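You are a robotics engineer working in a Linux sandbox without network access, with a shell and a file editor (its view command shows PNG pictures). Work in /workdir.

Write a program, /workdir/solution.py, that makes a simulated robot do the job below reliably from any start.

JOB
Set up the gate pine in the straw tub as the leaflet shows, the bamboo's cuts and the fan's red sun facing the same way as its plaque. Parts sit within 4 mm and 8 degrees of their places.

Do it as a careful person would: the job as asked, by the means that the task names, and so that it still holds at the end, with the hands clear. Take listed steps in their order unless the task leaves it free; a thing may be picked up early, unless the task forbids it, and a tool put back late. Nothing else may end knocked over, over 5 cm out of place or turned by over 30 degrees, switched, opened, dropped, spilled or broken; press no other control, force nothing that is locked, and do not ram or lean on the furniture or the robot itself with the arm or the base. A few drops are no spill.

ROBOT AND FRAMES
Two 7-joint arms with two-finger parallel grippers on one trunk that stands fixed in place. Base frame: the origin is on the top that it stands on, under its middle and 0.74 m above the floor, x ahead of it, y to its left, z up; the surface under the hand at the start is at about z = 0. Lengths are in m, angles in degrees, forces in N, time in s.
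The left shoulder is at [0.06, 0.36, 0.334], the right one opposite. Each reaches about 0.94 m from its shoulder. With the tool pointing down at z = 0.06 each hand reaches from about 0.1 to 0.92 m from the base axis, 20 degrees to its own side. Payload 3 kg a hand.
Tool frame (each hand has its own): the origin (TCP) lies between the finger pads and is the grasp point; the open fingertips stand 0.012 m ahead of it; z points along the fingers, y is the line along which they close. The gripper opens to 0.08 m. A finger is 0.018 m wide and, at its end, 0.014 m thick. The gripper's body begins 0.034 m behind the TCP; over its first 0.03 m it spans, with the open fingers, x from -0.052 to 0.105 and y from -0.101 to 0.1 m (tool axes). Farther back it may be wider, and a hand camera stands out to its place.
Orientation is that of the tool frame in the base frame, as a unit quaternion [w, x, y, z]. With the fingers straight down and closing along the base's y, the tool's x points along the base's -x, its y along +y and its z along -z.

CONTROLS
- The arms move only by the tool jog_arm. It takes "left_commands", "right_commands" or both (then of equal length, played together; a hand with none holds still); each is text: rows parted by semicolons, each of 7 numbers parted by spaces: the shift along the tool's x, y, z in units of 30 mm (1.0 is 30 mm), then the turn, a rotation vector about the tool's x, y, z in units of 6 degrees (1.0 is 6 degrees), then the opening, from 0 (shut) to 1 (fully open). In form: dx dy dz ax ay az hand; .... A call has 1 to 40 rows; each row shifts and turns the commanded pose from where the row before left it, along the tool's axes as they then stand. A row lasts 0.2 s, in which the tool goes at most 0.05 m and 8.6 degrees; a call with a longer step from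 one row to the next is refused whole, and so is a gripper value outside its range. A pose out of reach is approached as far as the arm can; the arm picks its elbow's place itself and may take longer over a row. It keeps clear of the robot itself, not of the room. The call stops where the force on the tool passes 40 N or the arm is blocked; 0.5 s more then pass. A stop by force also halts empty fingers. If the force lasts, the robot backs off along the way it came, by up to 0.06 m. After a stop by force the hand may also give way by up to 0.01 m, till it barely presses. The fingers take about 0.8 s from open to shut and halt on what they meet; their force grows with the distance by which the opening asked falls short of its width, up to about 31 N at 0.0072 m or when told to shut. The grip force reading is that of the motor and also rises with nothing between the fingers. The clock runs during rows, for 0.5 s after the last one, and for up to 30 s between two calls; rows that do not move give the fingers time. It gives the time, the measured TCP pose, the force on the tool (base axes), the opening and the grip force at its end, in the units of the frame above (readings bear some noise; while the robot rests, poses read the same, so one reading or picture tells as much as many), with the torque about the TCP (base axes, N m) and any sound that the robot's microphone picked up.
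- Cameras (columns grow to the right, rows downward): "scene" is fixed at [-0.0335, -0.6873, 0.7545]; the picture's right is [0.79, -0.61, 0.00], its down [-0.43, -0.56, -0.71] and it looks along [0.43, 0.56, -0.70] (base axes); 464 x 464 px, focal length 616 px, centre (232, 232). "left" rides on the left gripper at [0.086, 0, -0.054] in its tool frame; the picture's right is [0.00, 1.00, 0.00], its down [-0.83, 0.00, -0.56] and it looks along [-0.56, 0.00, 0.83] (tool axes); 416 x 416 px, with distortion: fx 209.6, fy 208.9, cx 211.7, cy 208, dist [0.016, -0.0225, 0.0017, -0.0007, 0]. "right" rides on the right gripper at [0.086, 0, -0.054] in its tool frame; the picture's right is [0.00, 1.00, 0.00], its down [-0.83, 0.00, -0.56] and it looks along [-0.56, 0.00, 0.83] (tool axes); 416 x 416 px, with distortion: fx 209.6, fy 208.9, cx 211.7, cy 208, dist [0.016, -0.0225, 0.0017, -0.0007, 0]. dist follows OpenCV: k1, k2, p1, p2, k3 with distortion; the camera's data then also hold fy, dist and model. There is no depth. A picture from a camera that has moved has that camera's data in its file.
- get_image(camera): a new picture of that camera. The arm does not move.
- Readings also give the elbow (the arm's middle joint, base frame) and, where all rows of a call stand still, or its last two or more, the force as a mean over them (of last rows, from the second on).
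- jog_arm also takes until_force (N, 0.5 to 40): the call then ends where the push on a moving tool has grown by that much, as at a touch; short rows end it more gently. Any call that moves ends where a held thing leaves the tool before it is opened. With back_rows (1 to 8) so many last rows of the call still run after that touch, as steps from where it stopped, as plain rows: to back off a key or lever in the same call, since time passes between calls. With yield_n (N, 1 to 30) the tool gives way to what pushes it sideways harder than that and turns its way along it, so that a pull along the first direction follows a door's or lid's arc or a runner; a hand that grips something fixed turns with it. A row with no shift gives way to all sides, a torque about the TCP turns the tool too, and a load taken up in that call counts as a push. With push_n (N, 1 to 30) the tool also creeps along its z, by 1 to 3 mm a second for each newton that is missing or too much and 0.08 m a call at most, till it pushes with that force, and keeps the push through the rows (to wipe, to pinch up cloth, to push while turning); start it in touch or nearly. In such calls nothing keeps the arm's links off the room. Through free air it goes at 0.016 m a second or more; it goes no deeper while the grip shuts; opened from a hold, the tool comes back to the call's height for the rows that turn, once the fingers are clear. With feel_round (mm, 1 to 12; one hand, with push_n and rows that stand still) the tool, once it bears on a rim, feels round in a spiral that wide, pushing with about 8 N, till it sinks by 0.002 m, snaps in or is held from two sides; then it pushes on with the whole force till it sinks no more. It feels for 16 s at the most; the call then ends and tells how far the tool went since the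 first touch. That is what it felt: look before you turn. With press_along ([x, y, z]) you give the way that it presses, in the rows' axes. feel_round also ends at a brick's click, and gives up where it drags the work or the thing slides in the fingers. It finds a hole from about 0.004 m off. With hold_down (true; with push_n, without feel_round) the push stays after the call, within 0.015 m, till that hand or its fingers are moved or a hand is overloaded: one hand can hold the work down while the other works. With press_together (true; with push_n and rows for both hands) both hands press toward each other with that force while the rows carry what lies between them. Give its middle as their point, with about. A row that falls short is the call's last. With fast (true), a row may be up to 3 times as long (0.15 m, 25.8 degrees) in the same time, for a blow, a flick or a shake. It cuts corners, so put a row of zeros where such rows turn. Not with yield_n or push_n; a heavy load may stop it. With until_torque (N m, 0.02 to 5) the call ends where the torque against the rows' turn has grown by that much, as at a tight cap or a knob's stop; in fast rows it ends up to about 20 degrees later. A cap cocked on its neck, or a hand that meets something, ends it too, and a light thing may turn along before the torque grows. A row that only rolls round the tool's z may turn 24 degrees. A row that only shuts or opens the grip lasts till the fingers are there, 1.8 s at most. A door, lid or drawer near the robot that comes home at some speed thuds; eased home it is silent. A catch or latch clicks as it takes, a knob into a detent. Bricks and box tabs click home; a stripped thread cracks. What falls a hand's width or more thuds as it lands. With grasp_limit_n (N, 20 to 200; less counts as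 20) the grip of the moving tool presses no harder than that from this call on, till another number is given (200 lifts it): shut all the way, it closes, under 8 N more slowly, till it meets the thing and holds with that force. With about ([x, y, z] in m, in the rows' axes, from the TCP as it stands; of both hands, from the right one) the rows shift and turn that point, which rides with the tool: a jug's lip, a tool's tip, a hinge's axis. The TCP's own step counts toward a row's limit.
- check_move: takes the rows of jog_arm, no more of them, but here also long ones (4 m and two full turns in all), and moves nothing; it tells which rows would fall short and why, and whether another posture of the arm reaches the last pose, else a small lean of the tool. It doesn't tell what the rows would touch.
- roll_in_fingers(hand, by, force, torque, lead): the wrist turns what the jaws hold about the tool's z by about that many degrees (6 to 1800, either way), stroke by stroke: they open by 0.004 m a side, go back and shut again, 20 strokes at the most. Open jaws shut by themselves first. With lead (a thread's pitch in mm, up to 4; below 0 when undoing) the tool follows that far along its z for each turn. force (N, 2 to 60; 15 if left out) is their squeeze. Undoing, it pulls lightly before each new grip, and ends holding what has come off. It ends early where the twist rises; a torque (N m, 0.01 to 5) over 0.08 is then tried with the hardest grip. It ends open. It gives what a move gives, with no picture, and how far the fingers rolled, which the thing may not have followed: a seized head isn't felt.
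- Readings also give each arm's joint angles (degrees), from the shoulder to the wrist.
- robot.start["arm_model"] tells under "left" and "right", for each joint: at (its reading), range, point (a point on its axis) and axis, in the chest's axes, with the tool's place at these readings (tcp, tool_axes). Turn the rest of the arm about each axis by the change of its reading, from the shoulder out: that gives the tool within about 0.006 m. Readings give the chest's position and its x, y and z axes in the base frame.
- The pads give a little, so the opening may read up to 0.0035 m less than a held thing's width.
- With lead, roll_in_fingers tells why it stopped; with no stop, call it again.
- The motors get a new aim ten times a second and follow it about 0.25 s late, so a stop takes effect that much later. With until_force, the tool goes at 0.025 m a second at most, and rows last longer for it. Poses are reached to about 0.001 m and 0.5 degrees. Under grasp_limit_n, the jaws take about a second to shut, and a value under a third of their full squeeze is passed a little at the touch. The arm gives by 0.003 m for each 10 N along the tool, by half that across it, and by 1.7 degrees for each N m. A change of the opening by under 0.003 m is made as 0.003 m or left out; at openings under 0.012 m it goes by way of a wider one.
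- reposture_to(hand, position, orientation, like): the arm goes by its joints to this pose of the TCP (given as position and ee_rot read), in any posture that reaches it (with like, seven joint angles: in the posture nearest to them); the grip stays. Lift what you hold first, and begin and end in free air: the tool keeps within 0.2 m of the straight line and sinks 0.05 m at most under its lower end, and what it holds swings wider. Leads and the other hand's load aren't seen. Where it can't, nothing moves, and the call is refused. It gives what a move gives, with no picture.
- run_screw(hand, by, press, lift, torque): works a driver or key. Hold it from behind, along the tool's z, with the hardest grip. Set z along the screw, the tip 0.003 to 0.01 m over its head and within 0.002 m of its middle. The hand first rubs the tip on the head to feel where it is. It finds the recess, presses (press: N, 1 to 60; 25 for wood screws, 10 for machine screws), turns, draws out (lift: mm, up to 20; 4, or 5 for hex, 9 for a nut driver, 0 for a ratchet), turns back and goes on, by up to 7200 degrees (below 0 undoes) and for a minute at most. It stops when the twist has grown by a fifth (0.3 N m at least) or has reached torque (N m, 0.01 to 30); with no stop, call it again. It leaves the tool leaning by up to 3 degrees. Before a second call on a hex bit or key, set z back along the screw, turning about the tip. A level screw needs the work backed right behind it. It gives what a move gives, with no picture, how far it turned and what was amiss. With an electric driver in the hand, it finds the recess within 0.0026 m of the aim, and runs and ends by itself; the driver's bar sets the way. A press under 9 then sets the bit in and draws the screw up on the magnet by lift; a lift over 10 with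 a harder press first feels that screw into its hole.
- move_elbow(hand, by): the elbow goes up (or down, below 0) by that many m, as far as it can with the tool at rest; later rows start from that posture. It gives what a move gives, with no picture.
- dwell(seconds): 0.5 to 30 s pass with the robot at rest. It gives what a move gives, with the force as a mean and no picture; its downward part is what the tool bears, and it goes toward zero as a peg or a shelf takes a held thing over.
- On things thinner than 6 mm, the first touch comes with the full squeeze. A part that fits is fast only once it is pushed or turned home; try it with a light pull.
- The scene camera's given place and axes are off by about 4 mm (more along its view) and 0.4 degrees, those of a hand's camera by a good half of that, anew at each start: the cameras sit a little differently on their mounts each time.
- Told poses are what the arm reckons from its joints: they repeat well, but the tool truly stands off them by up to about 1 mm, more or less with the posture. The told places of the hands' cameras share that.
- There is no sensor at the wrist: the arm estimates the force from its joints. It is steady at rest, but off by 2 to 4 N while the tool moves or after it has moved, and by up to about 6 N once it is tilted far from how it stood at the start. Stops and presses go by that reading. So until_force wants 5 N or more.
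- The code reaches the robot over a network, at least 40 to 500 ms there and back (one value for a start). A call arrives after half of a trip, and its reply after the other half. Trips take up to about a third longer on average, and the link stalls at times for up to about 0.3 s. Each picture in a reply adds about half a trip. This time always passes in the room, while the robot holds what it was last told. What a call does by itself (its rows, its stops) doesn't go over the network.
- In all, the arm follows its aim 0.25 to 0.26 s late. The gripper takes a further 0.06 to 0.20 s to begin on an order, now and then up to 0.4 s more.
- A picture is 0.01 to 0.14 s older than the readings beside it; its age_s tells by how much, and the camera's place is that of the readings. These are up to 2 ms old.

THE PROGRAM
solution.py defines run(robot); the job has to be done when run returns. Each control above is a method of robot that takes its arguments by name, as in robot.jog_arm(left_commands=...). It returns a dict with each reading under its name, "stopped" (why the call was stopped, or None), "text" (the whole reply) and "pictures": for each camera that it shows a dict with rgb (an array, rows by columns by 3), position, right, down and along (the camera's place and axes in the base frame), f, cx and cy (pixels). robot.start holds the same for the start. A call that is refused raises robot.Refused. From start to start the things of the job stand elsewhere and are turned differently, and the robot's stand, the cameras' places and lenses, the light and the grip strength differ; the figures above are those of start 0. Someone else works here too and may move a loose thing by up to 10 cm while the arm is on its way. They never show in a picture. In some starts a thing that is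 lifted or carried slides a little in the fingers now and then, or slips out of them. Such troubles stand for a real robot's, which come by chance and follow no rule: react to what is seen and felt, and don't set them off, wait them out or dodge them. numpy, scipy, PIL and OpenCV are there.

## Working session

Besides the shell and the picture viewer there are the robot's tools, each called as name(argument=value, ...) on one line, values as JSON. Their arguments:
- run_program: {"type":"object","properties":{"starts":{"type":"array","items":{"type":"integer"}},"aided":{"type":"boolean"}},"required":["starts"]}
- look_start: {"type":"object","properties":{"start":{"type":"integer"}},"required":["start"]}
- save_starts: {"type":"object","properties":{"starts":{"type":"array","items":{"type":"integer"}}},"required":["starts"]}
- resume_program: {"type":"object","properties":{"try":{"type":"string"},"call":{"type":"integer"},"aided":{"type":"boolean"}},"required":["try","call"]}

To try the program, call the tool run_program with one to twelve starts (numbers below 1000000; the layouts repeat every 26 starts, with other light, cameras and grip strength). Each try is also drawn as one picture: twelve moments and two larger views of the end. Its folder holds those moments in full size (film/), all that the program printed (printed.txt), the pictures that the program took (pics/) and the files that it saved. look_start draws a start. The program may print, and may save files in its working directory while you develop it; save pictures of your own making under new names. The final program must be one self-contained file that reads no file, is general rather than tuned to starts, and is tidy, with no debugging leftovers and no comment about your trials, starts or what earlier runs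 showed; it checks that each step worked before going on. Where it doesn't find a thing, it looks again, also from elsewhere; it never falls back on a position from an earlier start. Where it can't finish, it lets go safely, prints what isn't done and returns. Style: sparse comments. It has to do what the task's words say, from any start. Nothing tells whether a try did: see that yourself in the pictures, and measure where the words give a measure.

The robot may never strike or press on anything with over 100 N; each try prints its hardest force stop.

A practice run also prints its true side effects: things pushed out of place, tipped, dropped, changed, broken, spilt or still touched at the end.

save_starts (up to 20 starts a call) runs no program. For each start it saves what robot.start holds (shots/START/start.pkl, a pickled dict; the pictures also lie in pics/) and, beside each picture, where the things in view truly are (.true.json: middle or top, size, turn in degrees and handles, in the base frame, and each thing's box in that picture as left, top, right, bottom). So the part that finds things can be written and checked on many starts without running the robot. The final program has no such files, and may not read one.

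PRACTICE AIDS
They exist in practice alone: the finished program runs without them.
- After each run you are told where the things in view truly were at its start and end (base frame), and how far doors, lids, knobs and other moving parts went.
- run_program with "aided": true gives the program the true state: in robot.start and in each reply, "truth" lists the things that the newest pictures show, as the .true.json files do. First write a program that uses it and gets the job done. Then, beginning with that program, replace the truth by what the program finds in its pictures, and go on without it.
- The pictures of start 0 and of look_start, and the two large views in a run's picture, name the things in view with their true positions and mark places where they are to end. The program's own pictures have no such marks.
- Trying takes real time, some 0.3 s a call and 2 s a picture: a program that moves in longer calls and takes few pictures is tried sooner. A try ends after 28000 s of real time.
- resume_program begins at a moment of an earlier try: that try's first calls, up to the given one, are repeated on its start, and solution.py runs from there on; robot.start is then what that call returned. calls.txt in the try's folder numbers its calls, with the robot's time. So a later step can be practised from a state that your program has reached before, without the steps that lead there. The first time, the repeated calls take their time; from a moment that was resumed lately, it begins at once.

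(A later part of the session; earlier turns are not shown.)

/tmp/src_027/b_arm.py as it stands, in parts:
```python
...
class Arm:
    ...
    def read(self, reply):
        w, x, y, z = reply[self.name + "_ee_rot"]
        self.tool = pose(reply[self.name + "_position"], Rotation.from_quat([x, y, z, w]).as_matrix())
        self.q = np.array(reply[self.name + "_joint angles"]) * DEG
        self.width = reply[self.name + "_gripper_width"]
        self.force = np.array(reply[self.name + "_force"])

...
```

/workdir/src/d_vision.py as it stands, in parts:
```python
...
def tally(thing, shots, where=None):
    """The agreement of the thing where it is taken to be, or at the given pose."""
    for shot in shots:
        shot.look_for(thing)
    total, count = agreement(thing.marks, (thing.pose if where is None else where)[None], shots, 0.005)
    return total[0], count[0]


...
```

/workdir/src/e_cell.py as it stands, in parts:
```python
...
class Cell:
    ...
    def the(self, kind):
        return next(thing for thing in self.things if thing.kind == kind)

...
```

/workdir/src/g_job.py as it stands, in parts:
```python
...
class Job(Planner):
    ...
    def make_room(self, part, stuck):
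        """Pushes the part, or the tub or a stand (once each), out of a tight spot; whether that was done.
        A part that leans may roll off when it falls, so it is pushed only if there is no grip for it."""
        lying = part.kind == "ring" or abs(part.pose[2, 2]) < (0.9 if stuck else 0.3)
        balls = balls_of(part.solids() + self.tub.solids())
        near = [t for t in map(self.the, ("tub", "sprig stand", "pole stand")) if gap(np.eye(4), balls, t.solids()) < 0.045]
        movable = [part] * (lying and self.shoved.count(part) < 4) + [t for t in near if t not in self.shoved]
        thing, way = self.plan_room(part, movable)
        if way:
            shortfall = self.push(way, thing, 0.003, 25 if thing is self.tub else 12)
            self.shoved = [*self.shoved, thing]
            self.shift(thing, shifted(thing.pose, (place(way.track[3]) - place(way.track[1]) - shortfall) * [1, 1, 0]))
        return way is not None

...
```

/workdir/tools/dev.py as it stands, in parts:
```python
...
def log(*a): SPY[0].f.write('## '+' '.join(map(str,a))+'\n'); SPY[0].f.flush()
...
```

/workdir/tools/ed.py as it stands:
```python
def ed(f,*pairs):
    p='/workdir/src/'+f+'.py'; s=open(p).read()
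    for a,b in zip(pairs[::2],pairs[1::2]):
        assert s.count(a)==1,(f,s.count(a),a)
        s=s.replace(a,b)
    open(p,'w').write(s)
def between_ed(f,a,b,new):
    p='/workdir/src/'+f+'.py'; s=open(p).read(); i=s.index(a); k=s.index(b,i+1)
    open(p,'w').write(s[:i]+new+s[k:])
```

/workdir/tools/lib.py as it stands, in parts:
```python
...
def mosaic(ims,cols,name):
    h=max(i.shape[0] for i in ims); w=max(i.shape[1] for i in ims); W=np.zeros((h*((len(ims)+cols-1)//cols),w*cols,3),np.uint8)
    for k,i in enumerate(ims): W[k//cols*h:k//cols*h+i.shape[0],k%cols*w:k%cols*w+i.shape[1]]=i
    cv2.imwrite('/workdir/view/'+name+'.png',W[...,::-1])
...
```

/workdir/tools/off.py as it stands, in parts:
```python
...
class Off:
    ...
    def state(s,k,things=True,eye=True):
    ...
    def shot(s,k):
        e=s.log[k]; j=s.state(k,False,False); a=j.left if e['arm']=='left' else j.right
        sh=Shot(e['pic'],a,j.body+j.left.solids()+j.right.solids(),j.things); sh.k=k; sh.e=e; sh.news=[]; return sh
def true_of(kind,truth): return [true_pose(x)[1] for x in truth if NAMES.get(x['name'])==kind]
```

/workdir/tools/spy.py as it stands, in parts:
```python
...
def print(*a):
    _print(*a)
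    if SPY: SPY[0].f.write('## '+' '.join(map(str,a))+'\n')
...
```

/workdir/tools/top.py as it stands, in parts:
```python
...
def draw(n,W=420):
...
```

```bash
cd /workdir && python3 - <<'E'
exec(open('/workdir/tools/ed.py').read())
ed('g_job','''        movable = [part] * (lying and self.shoved.count(part) < 4) + [t for t in near if t not in self.shoved]
''','''        movable = [t for t in near if t not in self.shoved] + ([part] if lying and self.shoved.count(part) < 4 else [])
''')
E
grep -n "" runs/028_start177/spy.txt | grep "##" | cut -c1-200 | sed -n 14,200p
```

```text
40:## find pine q0.78 e[-0.2, 1.5, -0.8] t-1.9 y0.0
41:## find berry q0.87 e[0.8, 2.2, 0.6] t0.9 y0.0
42:## find cabbage q0.52 e[3.5, -0.6, 1.5] t-2.0 y0.0
43:## find fan q0.44 e[0.7, -0.3, 1.2] t0.8 y-179.6 !!!
62:## calibrated e[0.2, 0.7, -0.5] t0.0 y-0.2 [[1.7, -0.8, -0.2], [-0.3, 1.1, -1.5]]
68:## poles ['e[-0.4, 1.7, 1.1] t0.1 y-3.3', 'e[-0.9, 1.8, 1.1] t0.4 y-1.5', 'e[-1.2, 2.4, 1.4] t1.1 y-2.9']
69:## ===== tall pole tall pole t=129
76:## fit tall pole [16, 17] ok q [0.73, 0.69] sd [0.69, 0.75, 0.42] 0.7 e[-1.4, 2.0, 1.7] t0.5 y0.2 tub 
77:## plan_pick tall pole tall pole left price 0.8 at [-1.0, 4.0, 186.0] lean 64 w28 cpu 1
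85:## PRINT the tall pole slipped out of the left hand
86:## overview
114:## find tall pole q0.38 e[0.8, 5.8, 26.6] t164.0 y-145.9 !!!
121:## fit tall pole [27, 28] NO q [0.65, 0.62] sd [0.61, 0.63, 0.64] 4.1 e[-0.2, 0.5, -8.4] t161.9 y148.5 !!! tub 
125:## fit tall pole [27, 28, 29] NO q [0.64, 0.62, 0.38] sd [0.51, 0.45, 0.46] 4.3 e[-0.5, 0.1, -8.8] t161.8 y149.5 !!! tub 
129:## fit tall pole [27, 28, 29, 30] NO q [0.63, 0.63, 0.37, 0.65] sd [0.43, 0.38, 0.39] 4.2 e[-0.9, -0.4, -8.7] t161.8 y150.8 !!! tub 
135:## fit tall pole [27, 28, 29, 30, 31] NO q [0.63, 0.66, 0.37, 0.66, 0.61] sd [0.35, 0.37, 0.45] 4.2 e[-0.8, -0.5, -9.8] t161.8 y146.9 !!! tub 
136:## plan_pick tall pole tall pole left price 3.8 at [4.0, 1.0, 29.0] lean 110 w28 cpu 3
143:## NEWS tall pole e[-11.5, -6.3, -10.0] t153.1 y172.8 !!!
144:## PRINT the tall pole has moved
157:## fit tall pole [33, 34] NO q [0.49, 0.59] sd [0.64, 0.49, 0.6] 4.6 e[0.2, -3.7, -9.9] t161.6 y-102.5 !!! tub 
163:## fit tall pole [33, 34, 35] NO q [0.58, 0.64, 0.62] sd [0.43, 0.47, 0.51] 4.3 e[-0.2, -2.7, -10.0] t161.3 y-109.9 !!! tub 
166:## fit tall pole [33, 34, 35, 36] NO q [0.63, 0.64, 0.61, 0.71] sd [0.4, 0.35, 0.51] 3.9 e[-0.6, -2.0, -9.9] t161.5 y-97.0 !!! tub 
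169:## fit tall pole [33, 34, 35, 36, 37] NO q [0.6, 0.62, 0.6, 0.68, 0.62] sd [0.33, 0.34, 0.37] 3.3 e[-1.1, -2.5, -9.9] t161.5 y-97.0 !!! tub 
170:## plan_pick tall pole tall pole left price 3.9 at [-3.0, 2.0, 29.0] lean 110 w28 cpu 3
185:## plan_place None 
186:## plan_handover ('right price 0.0 at [0.0, 0.0, 184.0] lean 38 w28', np.float64(3.4)) cpu 2
187:## hand_over
199:## fit tall pole [41, 42, 40] NO q [0.62, 0.76, 0.82] sd [0.57, 0.41, 0.64] 2.3 e[-3.8, -5.1, 5.3] t-74.2 y36.6 !!! tub 
204:## fit tall pole [41, 42, 43, 40] NO q [0.64, 0.66, 0.7, 0.82] sd [0.45, 0.45, 0.4] 1.6 e[-0.0, -0.1, 0.3] t-74.2 y22.4 !!! tub 
207:## fit tall pole [41, 42, 43, 44, 40] NO q [0.65, 0.69, 0.69, 0.68, 0.82] sd [0.38, 0.39, 0.36] 1.6 e[0.2, -0.1, -0.1] t-74.2 y23.6 !!! tub 
211:## fit tall pole [41, 42, 43, 44, 45, 40] NO q [0.65, 0.64, 0.69, 0.68, 0.6, 0.82] sd [0.33, 0.39, 0.33] 1.5 e[0.1, 0.2, -0.2] t-74.2 y21.7 !!! tub 
212:## gauge 22.1
217:## plan_place None 
218:## plan_handover ('right price 0.0 at [2.0, 3.0, 186.0] lean 64 w28', np.float64(3.4)) cpu 2
219:## hand_over
227:## fit tall pole [48, 49, 47] NO q [0.74, 0.58, 0.75] sd [0.6, 0.42, 0.53] 2.1 e[0.0, -0.1, -0.3] t36.6 y-23.7 !!! tub 
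230:## fit tall pole [48, 49, 50, 47] NO q [0.76, 0.58, 0.74, 0.75] sd [0.45, 0.39, 0.46] 2.0 e[0.2, -0.2, -0.4] t36.6 y-27.6 !!! tub 
234:## fit tall pole [48, 49, 50, 51, 47] NO q [0.76, 0.58, 0.73, 0.49, 0.76] sd [0.42, 0.34, 0.42] 1.9 e[0.3, -0.0, -0.2] t36.5 y-27.2 !!! tub e[0.8, -0.6, -0.5] t0.0 y-0.2
237:## fit tall pole [48, 49, 50, 51, 52, 47] NO q [0.74, 0.59, 0.73, 0.48, 0.65, 0.76] sd [0.37, 0.36, 0.39] 1.7 e[0.1, 0.2, -0.3] t36.6 y-23.1 !!! tub 
238:## gauge 7.3
242:## plan_place None 
243:## plan_handover ('right price 0.0 at [2.0, 3.0, 186.0] lean 64 w28', np.float64(3.4)) cpu 2
244:## hand_over
251:## fit tall pole [55, 56, 54] NO q [0.77, 0.57, 0.78] sd [0.53, 0.43, 0.5] 2.0 e[1.1, 0.4, -0.1] t36.3 y-35.9 !!! tub 
255:## fit tall pole [55, 56, 57, 54] NO q [0.82, 0.56, 0.73, 0.78] sd [0.41, 0.41, 0.41] 1.9 e[1.2, 0.3, -0.3] t36.4 y-40.1 !!! tub 
260:## fit tall pole [55, 56, 57, 58, 54] NO q [0.83, 0.56, 0.73, 0.44, 0.78] sd [0.39, 0.37, 0.38] 1.8 e[1.0, 0.3, -0.3] t36.4 y-39.5 !!! tub 
263:## fit tall pole [55, 56, 57, 58, 59, 54] NO q [0.77, 0.58, 0.71, 0.46, 0.52, 0.78] sd [0.36, 0.36, 0.38] 1.8 e[1.0, 0.6, -0.3] t36.3 y-35.6 !!! tub 
264:## gauge 1.8
269:## slippage 0.0 e[0.0, 0.6, -0.3] t36.3 y-36.6 !!!
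277:## plan_place right price 0.4 at [2.0, 3.0, 186.0] lean 64 w28 
278:## insert
289:## NEWS cabbage e[-2.0, 7.9, 1.5] t-2.1 y0.0 !!!
290:## fit tall pole [64, 65, 63] NO q [0.76, 0.87, 0.32] sd [0.46, 0.52, 0.37] 2.0 e[0.9, -0.4, 0.1] t-179.3 y-175.0 !!! tub e[0.6, 0.5, -0.5] t0.0 y-0.2
295:## fit tall pole [64, 65, 66, 63] NO q [0.75, 0.87, 0.68, 0.32] sd [0.41, 0.4, 0.32] 1.7 e[0.2, -0.4, -0.2] t-179.4 y-176.4 !!! tub e[-0.0, 0.1, -0.5] t0.0 y-0.1
303:## fit tall pole [64, 65, 66, 67, 63] NO q [0.76, 0.86, 0.68, 0.7, 0.32] sd [0.37, 0.34, 0.32] 1.7 e[0.3, -0.1, -0.2] t-179.5 y-171.7 !!! tub e[0.2, 0.3, -0.5] t0.0 y-0.1
309:## fit tall pole [64, 65, 66, 67, 68, 63] NO q [0.76, 0.86, 0.67, 0.69, 0.77, 0.31] sd [0.32, 0.32, 0.27] 1.5 e[0.4, 0.0, 0.2] t-179.5 y-173.2 !!! tub e[0.3, 0.4, -0.5] t0.0 y-0.1
310:## gauge 26.9
311:## plan_place right price 2.6 at [0.0, -3.0, 185.0] lean 63 w28 again
312:## NOJOG
317:## plan_place right price 2.6 at [0.0, -3.0, 185.0] lean 63 w28 
318:## insert
329:## fit tall pole [71, 72, 70] NO q [0.69, 0.81, 0.25] sd [0.43, 0.49, 0.31] 1.8 e[-1.2, -0.3, 0.8] t-179.2 y-128.7 !!! tub e[-0.8, 0.1, -0.5] t0.0 y-0.1
332:## fit tall pole [71, 72, 73, 70] ok q [0.65, 0.82, 0.87, 0.27] sd [0.38, 0.39, 0.29] 1.5 e[-1.6, 0.2, 1.3] t-179.7 y-167.4 !!! tub e[-1.2, 0.4, -0.5] t0.0 y-0.1
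333:## gauge 5.1
334:## plan_place right price 0.8 at [1.0, -2.0, 184.0] lean 63 w28 again
335:## NOJOG
338:## plan_place right price 0.8 at [1.0, -2.0, 184.0] lean 63 w28 
339:## insert
349:## fit tall pole [76, 77, 75] NO q [0.66, 0.86, 0.3] sd [0.46, 0.49, 0.37] 1.9 e[-2.2, 0.8, 1.5] t-179.6 y-148.6 !!! tub e[-1.4, 0.5, -0.5] t0.0 y-0.1
353:## fit tall pole [76, 77, 78, 75] NO q [0.62, 0.83, 0.86, 0.3] sd [0.37, 0.38, 0.32] 1.6 e[-2.1, 1.3, 1.1] t-179.7 y-165.4 !!! tub e[-1.4, 0.8, -0.5] t0.0 y-0.1
356:## fit tall pole [76, 77, 78, 79, 75] ok q [0.62, 0.86, 0.82, 0.86, 0.29] sd [0.32, 0.34, 0.26] 1.4 e[-2.1, 1.2, 1.4] t-179.6 y-156.1 !!! tub e[-1.4, 0.8, -0.5] t0.0 y-0.1
357:## gauge 3.9
358:## plan_place right price 0.5 at [0.0, -1.0, 184.0] lean 63 w28 again
359:## NOJOG
360:## PRINT the right arm has no way down with the tall pole
363:## plan_place right price 2.6 at [0.0, -1.0, 184.0] lean 63 w28 
364:## insert
379:## fit tall pole [82, 83, 81] NO q [0.31, 0.86, 0.28] sd [0.46, 0.49, 0.35] 1.7 e[-0.7, 1.8, 1.8] t-178.6 y-175.0 !!! tub e[-1.0, 1.3, -0.5] t0.0 y-0.1
385:## fit tall pole [82, 83, 84, 81] NO q [0.29, 0.86, 0.81, 0.29] sd [0.38, 0.39, 0.31] 1.8 e[-2.0, 1.9, 0.6] t-179.5 y178.9 !!! tub e[-1.0, 1.3, -0.5] t0.0 y-0.1
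389:## fit tall pole [82, 83, 84, 85, 81] NO q [0.4, 0.83, 0.81, 0.84, 0.27] sd [0.33, 0.35, 0.26] 1.5 e[-1.6, 1.4, 0.7] t-179.8 y175.5 !!! tub e[-1.1, 1.3, -0.5] t0.0 y-0.1
392:## fit tall pole [82, 83, 84, 85, 86, 81] ok q [0.31, 0.86, 0.81, 0.85, 0.77, 0.28] sd [0.3, 0.31, 0.24] 1.4 e[-1.7, 1.4, 0.9] t-179.7 y-174.7 !!! tub e[-1.2, 1.3, -0.5] t0.0 y-0.1
393:## gauge 5.3
394:## plan_place right price 3.2 at [1.0, -1.0, 185.0] lean 63 w28 again
395:## NOJOG
398:## plan_place right price 3.2 at [1.0, -1.0, 185.0] lean 63 w28 
399:## insert
407:## fit tall pole [89, 90, 88] NO q [0.58, 0.89, 0.29] sd [0.45, 0.52, 0.38] 1.6 e[-2.7, 0.9, 3.5] t-179.7 y-161.6 !!! tub e[-1.3, 0.5, -0.5] t0.0 y-0.1
410:## fit tall pole [89, 90, 91, 88] NO q [0.6, 0.89, 0.77, 0.27] sd [0.38, 0.44, 0.32] 1.7 e[-1.3, 0.7, 1.7] t-178.7 y-160.4 !!! tub e[-1.4, 0.4, -0.5] t0.0 y-0.1
414:## fit tall pole [89, 90, 91, 92, 88] NO q [0.57, 0.88, 0.78, 0.81, 0.29] sd [0.33, 0.35, 0.27] 1.5 e[-1.9, 0.6, 0.8] t-178.9 y-155.7 !!! tub e[-1.4, 0.6, -0.5] t0.0 y-0.1
418:## fit tall pole [89, 90, 91, 92, 93, 88] ok q [0.36, 0.89, 0.78, 0.84, 0.83, 0.3] sd [0.3, 0.31, 0.24] 1.3 e[-1.6, 1.1, 1.2] t-178.6 y-171.4 !!! tub e[-1.4, 0.8, -0.5] t0.0 y-0.1
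419:## gauge 2.6
420:## plan_place right price 4.3 at [2.0, -1.0, 184.0] lean 63 w28 again
426:## slippage 14.4 e[-6.4, 5.1, 6.9] t-175.7 y-166.6 !!!
443:## fit tall pole [97, 98] NO q [0.79, 0.62] sd [0.5, 0.47, 0.56] 2.7 e[-2.0, 3.2, 42.8] t-170.6 y-110.3 !!! tub e[0.5, 1.0, -0.5] t0.0 y-0.1
448:## fit tall pole [97, 98, 99] NO q [0.55, 0.59, 0.52] sd [0.41, 0.4, 0.46] 1.8 e[-2.1, 3.3, 43.1] t-170.2 y-136.4 !!! tub e[0.4, 1.0, -0.5] t0.0 y-0.1
454:## fit tall pole [97, 98, 99, 100] ok q [0.77, 0.62, 0.51, 0.5] sd [0.36, 0.36, 0.34] 1.4 e[-1.8, 3.2, 42.7] t-170.6 y-113.3 !!! tub e[0.5, 1.0, -0.5] t0.0 y-0.1
455:## plan_pick tall pole tall pole left price 0.9 at [0.0, 0.0, 184.0] lean 38 w28 cpu 2
463:## PRINT the tall pole has moved
473:## fit tall pole [102, 103] NO q [0.57, 0.5] sd [0.53, 0.53, 0.44] 1.8 e[-1.6, 3.4, 43.0] t-170.6 y-154.2 !!! tub e[0.4, 1.2, -0.5] t0.0 y-0.1
478:## fit tall pole [102, 103, 104] ok q [0.64, 0.55, 0.54] sd [0.43, 0.43, 0.31] 1.3 e[-1.8, 3.4, 45.7] t-170.7 y-154.7 !!! tub e[0.6, 1.2, -0.5] t0.0 y-0.1
479:## misfit tall pole 3.05 [-0.2 -2.1 44.5] 24.4
480:## plan_pick tall pole tall pole left price 0.9 at [0.0, 0.0, 184.0] lean 38 w28 cpu 2
492:## NEWS cabbage e[2.9, 3.0, 1.4] t-2.0 y0.0
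493:## plan_place left price 0.4 at [0.0, -0.0, 185.0] lean 38 w28 
494:## insert
507:## fit tall pole [108, 109, 107] NO q [0.77, 0.89, 0.49] sd [0.45, 0.5, 0.42] 1.7 e[0.4, 1.4, 4.7] t-178.6 y-133.5 !!! tub e[0.6, 0.8, -0.5] t0.0 y-0.3
510:## fit tall pole [108, 109, 110, 107] NO q [0.77, 0.88, 0.82, 0.51] sd [0.4, 0.4, 0.4] 1.5 e[0.4, 1.4, 4.8] t-178.5 y-135.4 !!! tub e[0.7, 0.9, -0.5] t0.0 y-0.3
515:## fit tall pole [108, 109, 110, 111, 107] ok q [0.76, 0.88, 0.81, 0.8, 0.49] sd [0.34, 0.36, 0.33] 1.5 e[0.3, 1.3, 3.6] t-178.3 y-132.8 !!! tub e[0.6, 0.7, -0.5] t0.0 y-0.2
516:## gauge 42.4
517:## plan_place left price 0.4 at [1.0, 1.0, 227.0] lean 38 w28 again
518:## NOJOG
522:## plan_place left price 0.4 at [1.0, 1.0, 227.0] lean 38 w28 
523:## insert
536:## fit tall pole [114, 115, 113] NO q [0.73, 0.73, 0.5] sd [0.42, 0.46, 0.77] 3.6 e[0.0, 0.7, 6.1] t-178.2 y-156.2 !!! tub e[0.8, 0.9, -0.5] t0.0 y-0.2
540:## fit tall pole [114, 115, 116, 113] NO q [0.46, 0.8, 0.74, 0.49] sd [0.36, 0.4, 0.33] 1.8 e[-0.2, 0.7, -0.1] t-178.3 y-136.6 !!! tub e[0.5, 0.6, -0.5] t0.0 y-0.1
545:## fit tall pole [114, 115, 116, 117, 113] NO q [0.45, 0.8, 0.73, 0.89, 0.49] sd [0.32, 0.34, 0.29] 1.8 e[-0.1, 1.0, -0.3] t-178.1 y-142.5 !!! tub e[0.7, 0.8, -0.5] t0.0 y-0.1
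549:## fit tall pole [114, 115, 116, 117, 118, 113] NO q [0.56, 0.83, 0.74, 0.89, 0.84, 0.48] sd [0.29, 0.31, 0.25] 1.5 e[-0.3, 1.1, 0.2] t-178.0 y-146.5 !!! tub e[0.7, 0.9, -0.5] t0.0 y-0.1
550:## gauge 5.9
551:## plan_place left price 0.4 at [1.0, 2.0, 230.0] lean 37 w28 again
552:## NOJOG
556:## plan_place left price 0.4 at [1.0, 2.0, 230.0] lean 37 w28 
557:## insert
568:## fit tall pole [121, 122, 120] NO q [0.69, 0.69, 0.49] sd [0.41, 0.47, 0.72] 3.6 e[0.7, 0.5, 7.3] t-179.8 y-150.7 !!! tub e[1.1, 1.1, -0.5] t0.0 y-0.3
573:## fit tall pole [121, 122, 123, 120] NO q [0.7, 0.79, 0.87, 0.49] sd [0.36, 0.39, 0.35] 1.8 e[0.3, 0.6, 1.6] t-179.9 y-153.5 !!! tub e[1.0, 1.3, -0.5] t0.0 y-0.3
579:## fit tall pole [121, 122, 123, 124, 120] NO q [0.5, 0.79, 0.86, 0.77, 0.48] sd [0.32, 0.34, 0.28] 1.7 e[0.9, 0.6, 0.1] t-179.8 y-143.8 !!! tub e[0.8, 0.8, -0.5] t0.0 y-0.2
584:## fit tall pole [121, 122, 123, 124, 125, 120] ok q [0.5, 0.79, 0.86, 0.77, 0.86, 0.49] sd [0.29, 0.32, 0.25] 1.3 e[-0.2, 0.7, 0.2] t-179.9 y-143.2 !!! tub e[0.8, 0.8, -0.5] t0.0 y-0.2
585:## gauge 1.5
586:## plan_place left price 0.4 at [1.0, 1.0, 230.0] lean 37 w28 again
592:## slippage 0.0 e[0.3, 1.3, 0.9] t-179.9 y-143.3 !!!
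607:## fit tall pole [129, 130] NO q [0.53, 0.6] sd [0.48, 0.52, 0.52] 1.9 e[1.6, 1.2, 41.0] t-178.6 y-107.2 !!! tub e[0.6, 1.1, -0.5] t0.0 y-0.0
611:## fit tall pole [129, 130, 131] ok q [0.52, 0.58, 0.43] sd [0.41, 0.42, 0.41] 1.4 e[1.4, 1.3, 40.2] t-178.6 y-110.8 !!! tub e[0.4, 1.2, -0.5] t0.0 y-0.0
612:## misfit tall pole 4.02 [-0.8 -0.6 40.7] 32.2
613:## plan_pick tall pole tall pole left price 0.8 at [0.0, 0.0, 184.0] lean 38 w28 cpu 2
620:## PRINT the tall pole has moved
634:## fit tall pole [133, 134] NO q [0.49, 0.71] sd [0.55, 0.54, 0.54] 2.1 e[1.3, 1.2, 40.7] t-178.7 y-146.0 !!! tub e[0.5, 1.2, -0.5] t0.0 y-0.1
639:## fit tall pole [133, 134, 135] NO q [0.48, 0.71, 0.63] sd [0.45, 0.45, 0.6] 2.6 e[1.1, 1.3, 38.3] t-178.6 y-147.1 !!! tub e[0.3, 1.1, -0.5] t0.0 y-0.1
646:## fit tall pole [133, 134, 135, 136] NO q [0.47, 0.67, 0.66, 0.69] sd [0.39, 0.37, 0.56] 2.0 e[1.1, 1.1, 36.0] t-178.6 y-159.7 !!! tub e[0.5, 0.8, -0.5] t0.0 y-0.1
650:## fit tall pole [133, 134, 135, 136, 137] NO q [0.62, 0.45, 0.48, 0.75, 0.5] sd [0.33, 0.32, 0.4] 2.2 e[1.2, 0.9, 40.2] t-178.5 y-11.0 !!! tub e[0.5, 0.7, -0.5] t0.0 y-0.1
651:## plan_pick tall pole tall pole left price 1.0 at [-1.0, 3.0, 186.0] lean 64 w28 cpu 2
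662:## plan_place left price 0.5 at [-1.0, 4.0, 186.0] lean 64 w28 
663:## insert
677:## fit tall pole [141, 142, 140] NO q [0.86, 0.83, 0.43] sd [0.44, 0.52, 0.35] 1.9 e[0.0, 1.4, 1.7] t-162.6 y-160.2 !!! tub e[0.2, 1.6, -0.5] t0.0 y0.1
681:## fit tall pole [141, 142, 143, 140] NO q [0.85, 0.79, 0.8, 0.42] sd [0.4, 0.43, 0.37] 1.7 e[-0.4, 0.4, 3.0] t-162.5 y-171.0 !!! tub e[0.2, 1.0, -0.5] t0.0 y-0.1
686:## fit tall pole [141, 142, 143, 144, 140] NO q [0.87, 0.8, 0.81, 0.83, 0.42] sd [0.34, 0.38, 0.33] 1.7 e[-0.1, 0.3, 1.7] t-162.6 y-171.3 !!! tub e[0.2, 0.8, -0.5] t0.0 y-0.0
695:## fit tall pole [141, 142, 143, 144, 145, 140] NO q [0.87, 0.8, 0.81, 0.84, 0.63, 0.41] sd [0.32, 0.34, 0.31] 1.7 e[0.1, 1.3, 1.3] t-162.4 y-171.6 !!! tub e[0.3, 0.8, -0.5] t0.0 y-0.0
696:## gauge 68.6
697:## plan_place left price 1.1 at [-0.0, -4.0, 225.0] lean 73 w28 again
698:## NOJOG
701:## NEWS pine e[1.6, -4.7, -0.7] t-1.9 y0.0
702:## plan_place left price 1.1 at [-0.0, -4.0, 225.0] lean 73 w28 
703:## insert
715:## fit tall pole [148, 149, 147] NO q [0.68, 0.79, 0.4] sd [0.46, 0.46, 0.42] 2.2 e[0.6, 1.0, 0.1] t-178.5 y168.9 !!! tub e[0.5, 0.9, -0.5] t0.0 y-0.2
719:## fit tall pole [148, 149, 150, 147] NO q [0.65, 0.81, 0.84, 0.46] sd [0.37, 0.39, 0.35] 1.9 e[0.1, 0.8, 0.4] t-178.5 y179.5 !!! tub e[0.2, 0.2, -0.5] t0.0 y-0.2
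722:## fit tall pole [148, 149, 150, 151, 147] NO q [0.65, 0.81, 0.83, 0.81, 0.46] sd [0.32, 0.35, 0.29] 1.6 e[0.0, 0.6, 0.8] t-178.4 y-179.7 !!! tub e[0.2, 0.4, -0.5] t0.0 y-0.1
725:## fit tall pole [148, 149, 150, 151, 152, 147] NO q [0.63, 0.8, 0.83, 0.81, 0.8, 0.46] sd [0.29, 0.31, 0.25] 1.6 e[0.0, 0.5, 0.6] t-178.4 y-175.0 !!! tub e[0.3, 0.2, -0.5] t0.0 y-0.1
726:## gauge 4.3
727:## plan_place left price 0.5 at [1.0, -3.0, 225.0] lean 72 w28 again
733:## slippage 0.0 e[0.3, 0.1, 1.2] t-179.7 y-174.2 !!!
752:## fit tall pole [156, 157] NO q [0.76, 0.58] sd [0.51, 0.48, 0.78] 2.4 e[-1.8, 2.4, 40.6] t-171.4 y-89.7 !!! tub e[0.5, 1.1, -0.5] t0.0 y-0.0
757:## fit tall pole [156, 157, 158] NO q [0.73, 0.61, 0.51] sd [0.41, 0.41, 0.52] 1.7 e[-1.8, 2.4, 41.9] t-171.5 y-82.4 !!! tub e[0.5, 1.0, -0.5] t0.0 y-0.1
764:## fit tall pole [156, 157, 158, 159] ok q [0.72, 0.6, 0.52, 0.55] sd [0.37, 0.36, 0.38] 1.4 e[-1.8, 2.4, 43.1] t-171.5 y-76.8 !!! tub e[0.6, 1.1, -0.5] t0.0 y-0.1
765:## plan_pick tall pole tall pole left price 1.0 at [0.0, 0.0, 184.0] lean 38 w28 cpu 2
778:## plan_place left price 0.5 at [-0.0, 0.0, 184.0] lean 38 w28 
779:## insert
790:## fit tall pole [163, 164, 162] NO q [0.67, 0.59, 0.64] sd [0.49, 0.54, 0.89] 3.8 e[1.4, 1.2, 43.9] t-176.3 y-91.5 !!! tub e[-0.0, 0.5, -0.5] t0.0 y-0.3
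795:## fit tall pole [163, 164, 165, 162] NO q [0.65, 0.52, 0.56, 0.84] sd [0.42, 0.36, 0.41] 1.8 e[1.9, 1.2, 38.9] t-176.2 y32.3 !!! tub e[0.4, 1.0, -0.5] t0.0 y-0.1
800:## fit tall pole [163, 164, 165, 166, 162] ok q [0.64, 0.71, 0.57, 0.6, 0.86] sd [0.37, 0.33, 0.41] 1.3 e[1.9, 1.1, 37.9] t-176.2 y23.1 !!! tub e[0.6, 0.9, -0.5] t0.0 y-0.1
801:## gauge 24.3
802:## plan_place left price 0.5 at [0.0, -1.0, 189.0] lean 40 w28 again
803:## NOJOG
807:## plan_place left price 0.5 at [0.0, -1.0, 189.0] lean 40 w28 
808:## insert
822:## fit tall pole [169, 170, 168] NO q [0.56, 0.64, 0.78] sd [0.52, 0.39, 0.58] 1.8 e[0.6, 0.3, 35.2] t-177.5 y30.8 !!! tub e[0.7, 1.2, -0.5] t0.0 y-0.3
825:## fit tall pole [169, 170, 171, 168] NO q [0.57, 0.74, 0.65, 0.81] sd [0.42, 0.34, 0.56] 2.3 e[0.7, 0.3, 37.7] t-177.5 y43.9 !!! tub e[0.8, 1.1, -0.5] t0.0 y-0.2
829:## fit tall pole [169, 170, 171, 172, 168] ok q [0.56, 0.64, 0.59, 0.53, 0.8] sd [0.37, 0.32, 0.38] 1.2 e[0.7, 0.6, 35.2] t-177.6 y29.4 !!! tub e[0.9, 1.2, -0.5] t0.0 y-0.2
830:## gauge 7.4
831:## plan_place left price 0.5 at [2.0, -0.0, 193.0] lean 41 w28 again
836:## FEEL 
839:## PRINT the tall pole did not go in
843:## plan_place left price 2.8 at [2.0, -0.0, 193.0] lean 41 w28 
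844:## insert
857:## fit tall pole [176, 177, 175] NO q [0.53, 0.55, 0.8] sd [0.49, 0.42, 0.42] 2.4 e[0.8, 0.8, 30.2] t-179.3 y61.3 !!! tub e[0.8, 1.0, -0.5] t0.0 y-0.2
860:## fit tall pole [176, 177, 178, 175] NO q [0.54, 0.72, 0.61, 0.83] sd [0.42, 0.34, 0.44] 1.7 e[0.9, 1.1, 30.6] t-179.6 y49.3 !!! tub e[0.9, 1.1, -0.5] t0.0 y-0.1
864:## fit tall pole [176, 177, 178, 179, 175] ok q [0.52, 0.65, 0.64, 0.5, 0.83] sd [0.37, 0.31, 0.42] 1.4 e[0.9, 1.1, 35.2] t-179.6 y27.8 !!! tub e[0.9, 1.2, -0.5] t0.0 y-0.2
865:## gauge 1.7
866:## plan_place left price 3.0 at [1.0, -0.0, 192.0] lean 41 w28 again
871:## FEEL 
```

```bash
cd /workdir && cat > /tmp/a.py <<'E'
exec(open('/workdir/tools/off.py').read())
o=Off('028_start177'); ims=[]
for k in (27,28,29,30,41,42,64,65):
    j=o.state(k+1); s=o.shot(k); p=j.the('tall pole'); T=true_of('tall pole',o.log[k]['truth'])[0]
    print(k,'fit',np.round(tally(p,[s]),1),'true',np.round(tally(p,[s],T),1))
    ims.append(draw(s,[(p,p.pose,(255,255,0)),(p,T,(255,0,255))],scale=2,crop=330))
mosaic(ims,4,'a177')
E
python3 /tmp/a.py
```

```text
27 fit [33.1 84. ] true [41.3 94. ]
28 fit [34.7 50. ] true [11.2 52. ]
29 fit [22.6 54. ] true [11.9 49. ]
30 fit [34.7 49. ] true [20.4 51. ]
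41 fit [ 39.5 101. ] true [ 2.7 64. ]
42 fit [46.1 56. ] true [ 2. 66.]
64 fit [ 36.8 103. ] true [53.7 61. ]
65 fit [ 47.4 104. ] true [55. 63.]
```

View /workdir/view/a177.png

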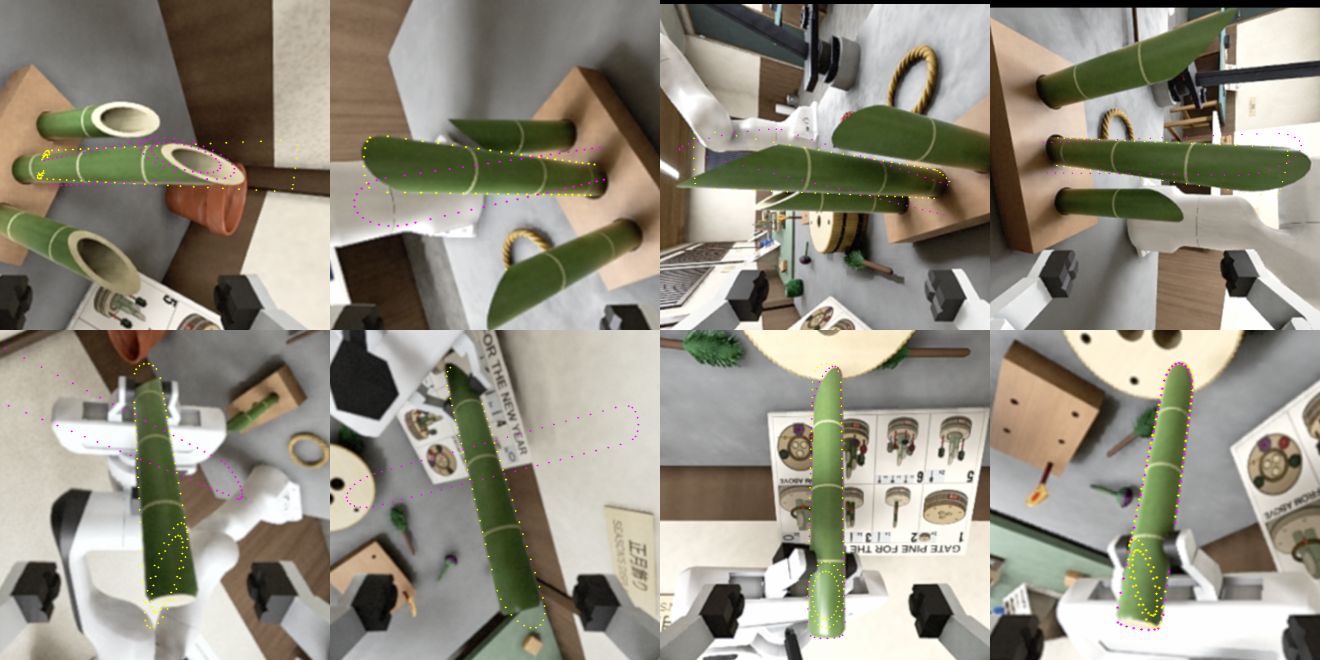

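```bash
cd /workdir; ls; wc -l src/*; cat tools/mk.sh
```

```text
layouts.pkl
pics
runs
shots
solution.py
src
start0
tools
view
   205 src/a_geom.py
   243 src/b_arm.py
    81 src/c_things.py
   510 src/d_vision.py
   177 src/e_cell.py
   330 src/e_look.py
   408 src/f_grasp.py
   254 src/g_job.py
  2208 total
#!/bin/bash
# mk.sh        -> solution.py with dev logging;  mk.sh final -> clean;  mk.sh FILE -> dev plus FILE
cd /workdir; cat src/a_geom.py src/b_arm.py src/c_things.py src/d_vision.py src/e_cell.py src/e_look.py src/f_grasp.py src/g_job.py > solution.py
[ "$1" = final ] || cat tools/truth.py tools/dev.py $1 >> solution.py
python3 -c "import ast;ast.parse(open('/workdir/solution.py').read())"
```

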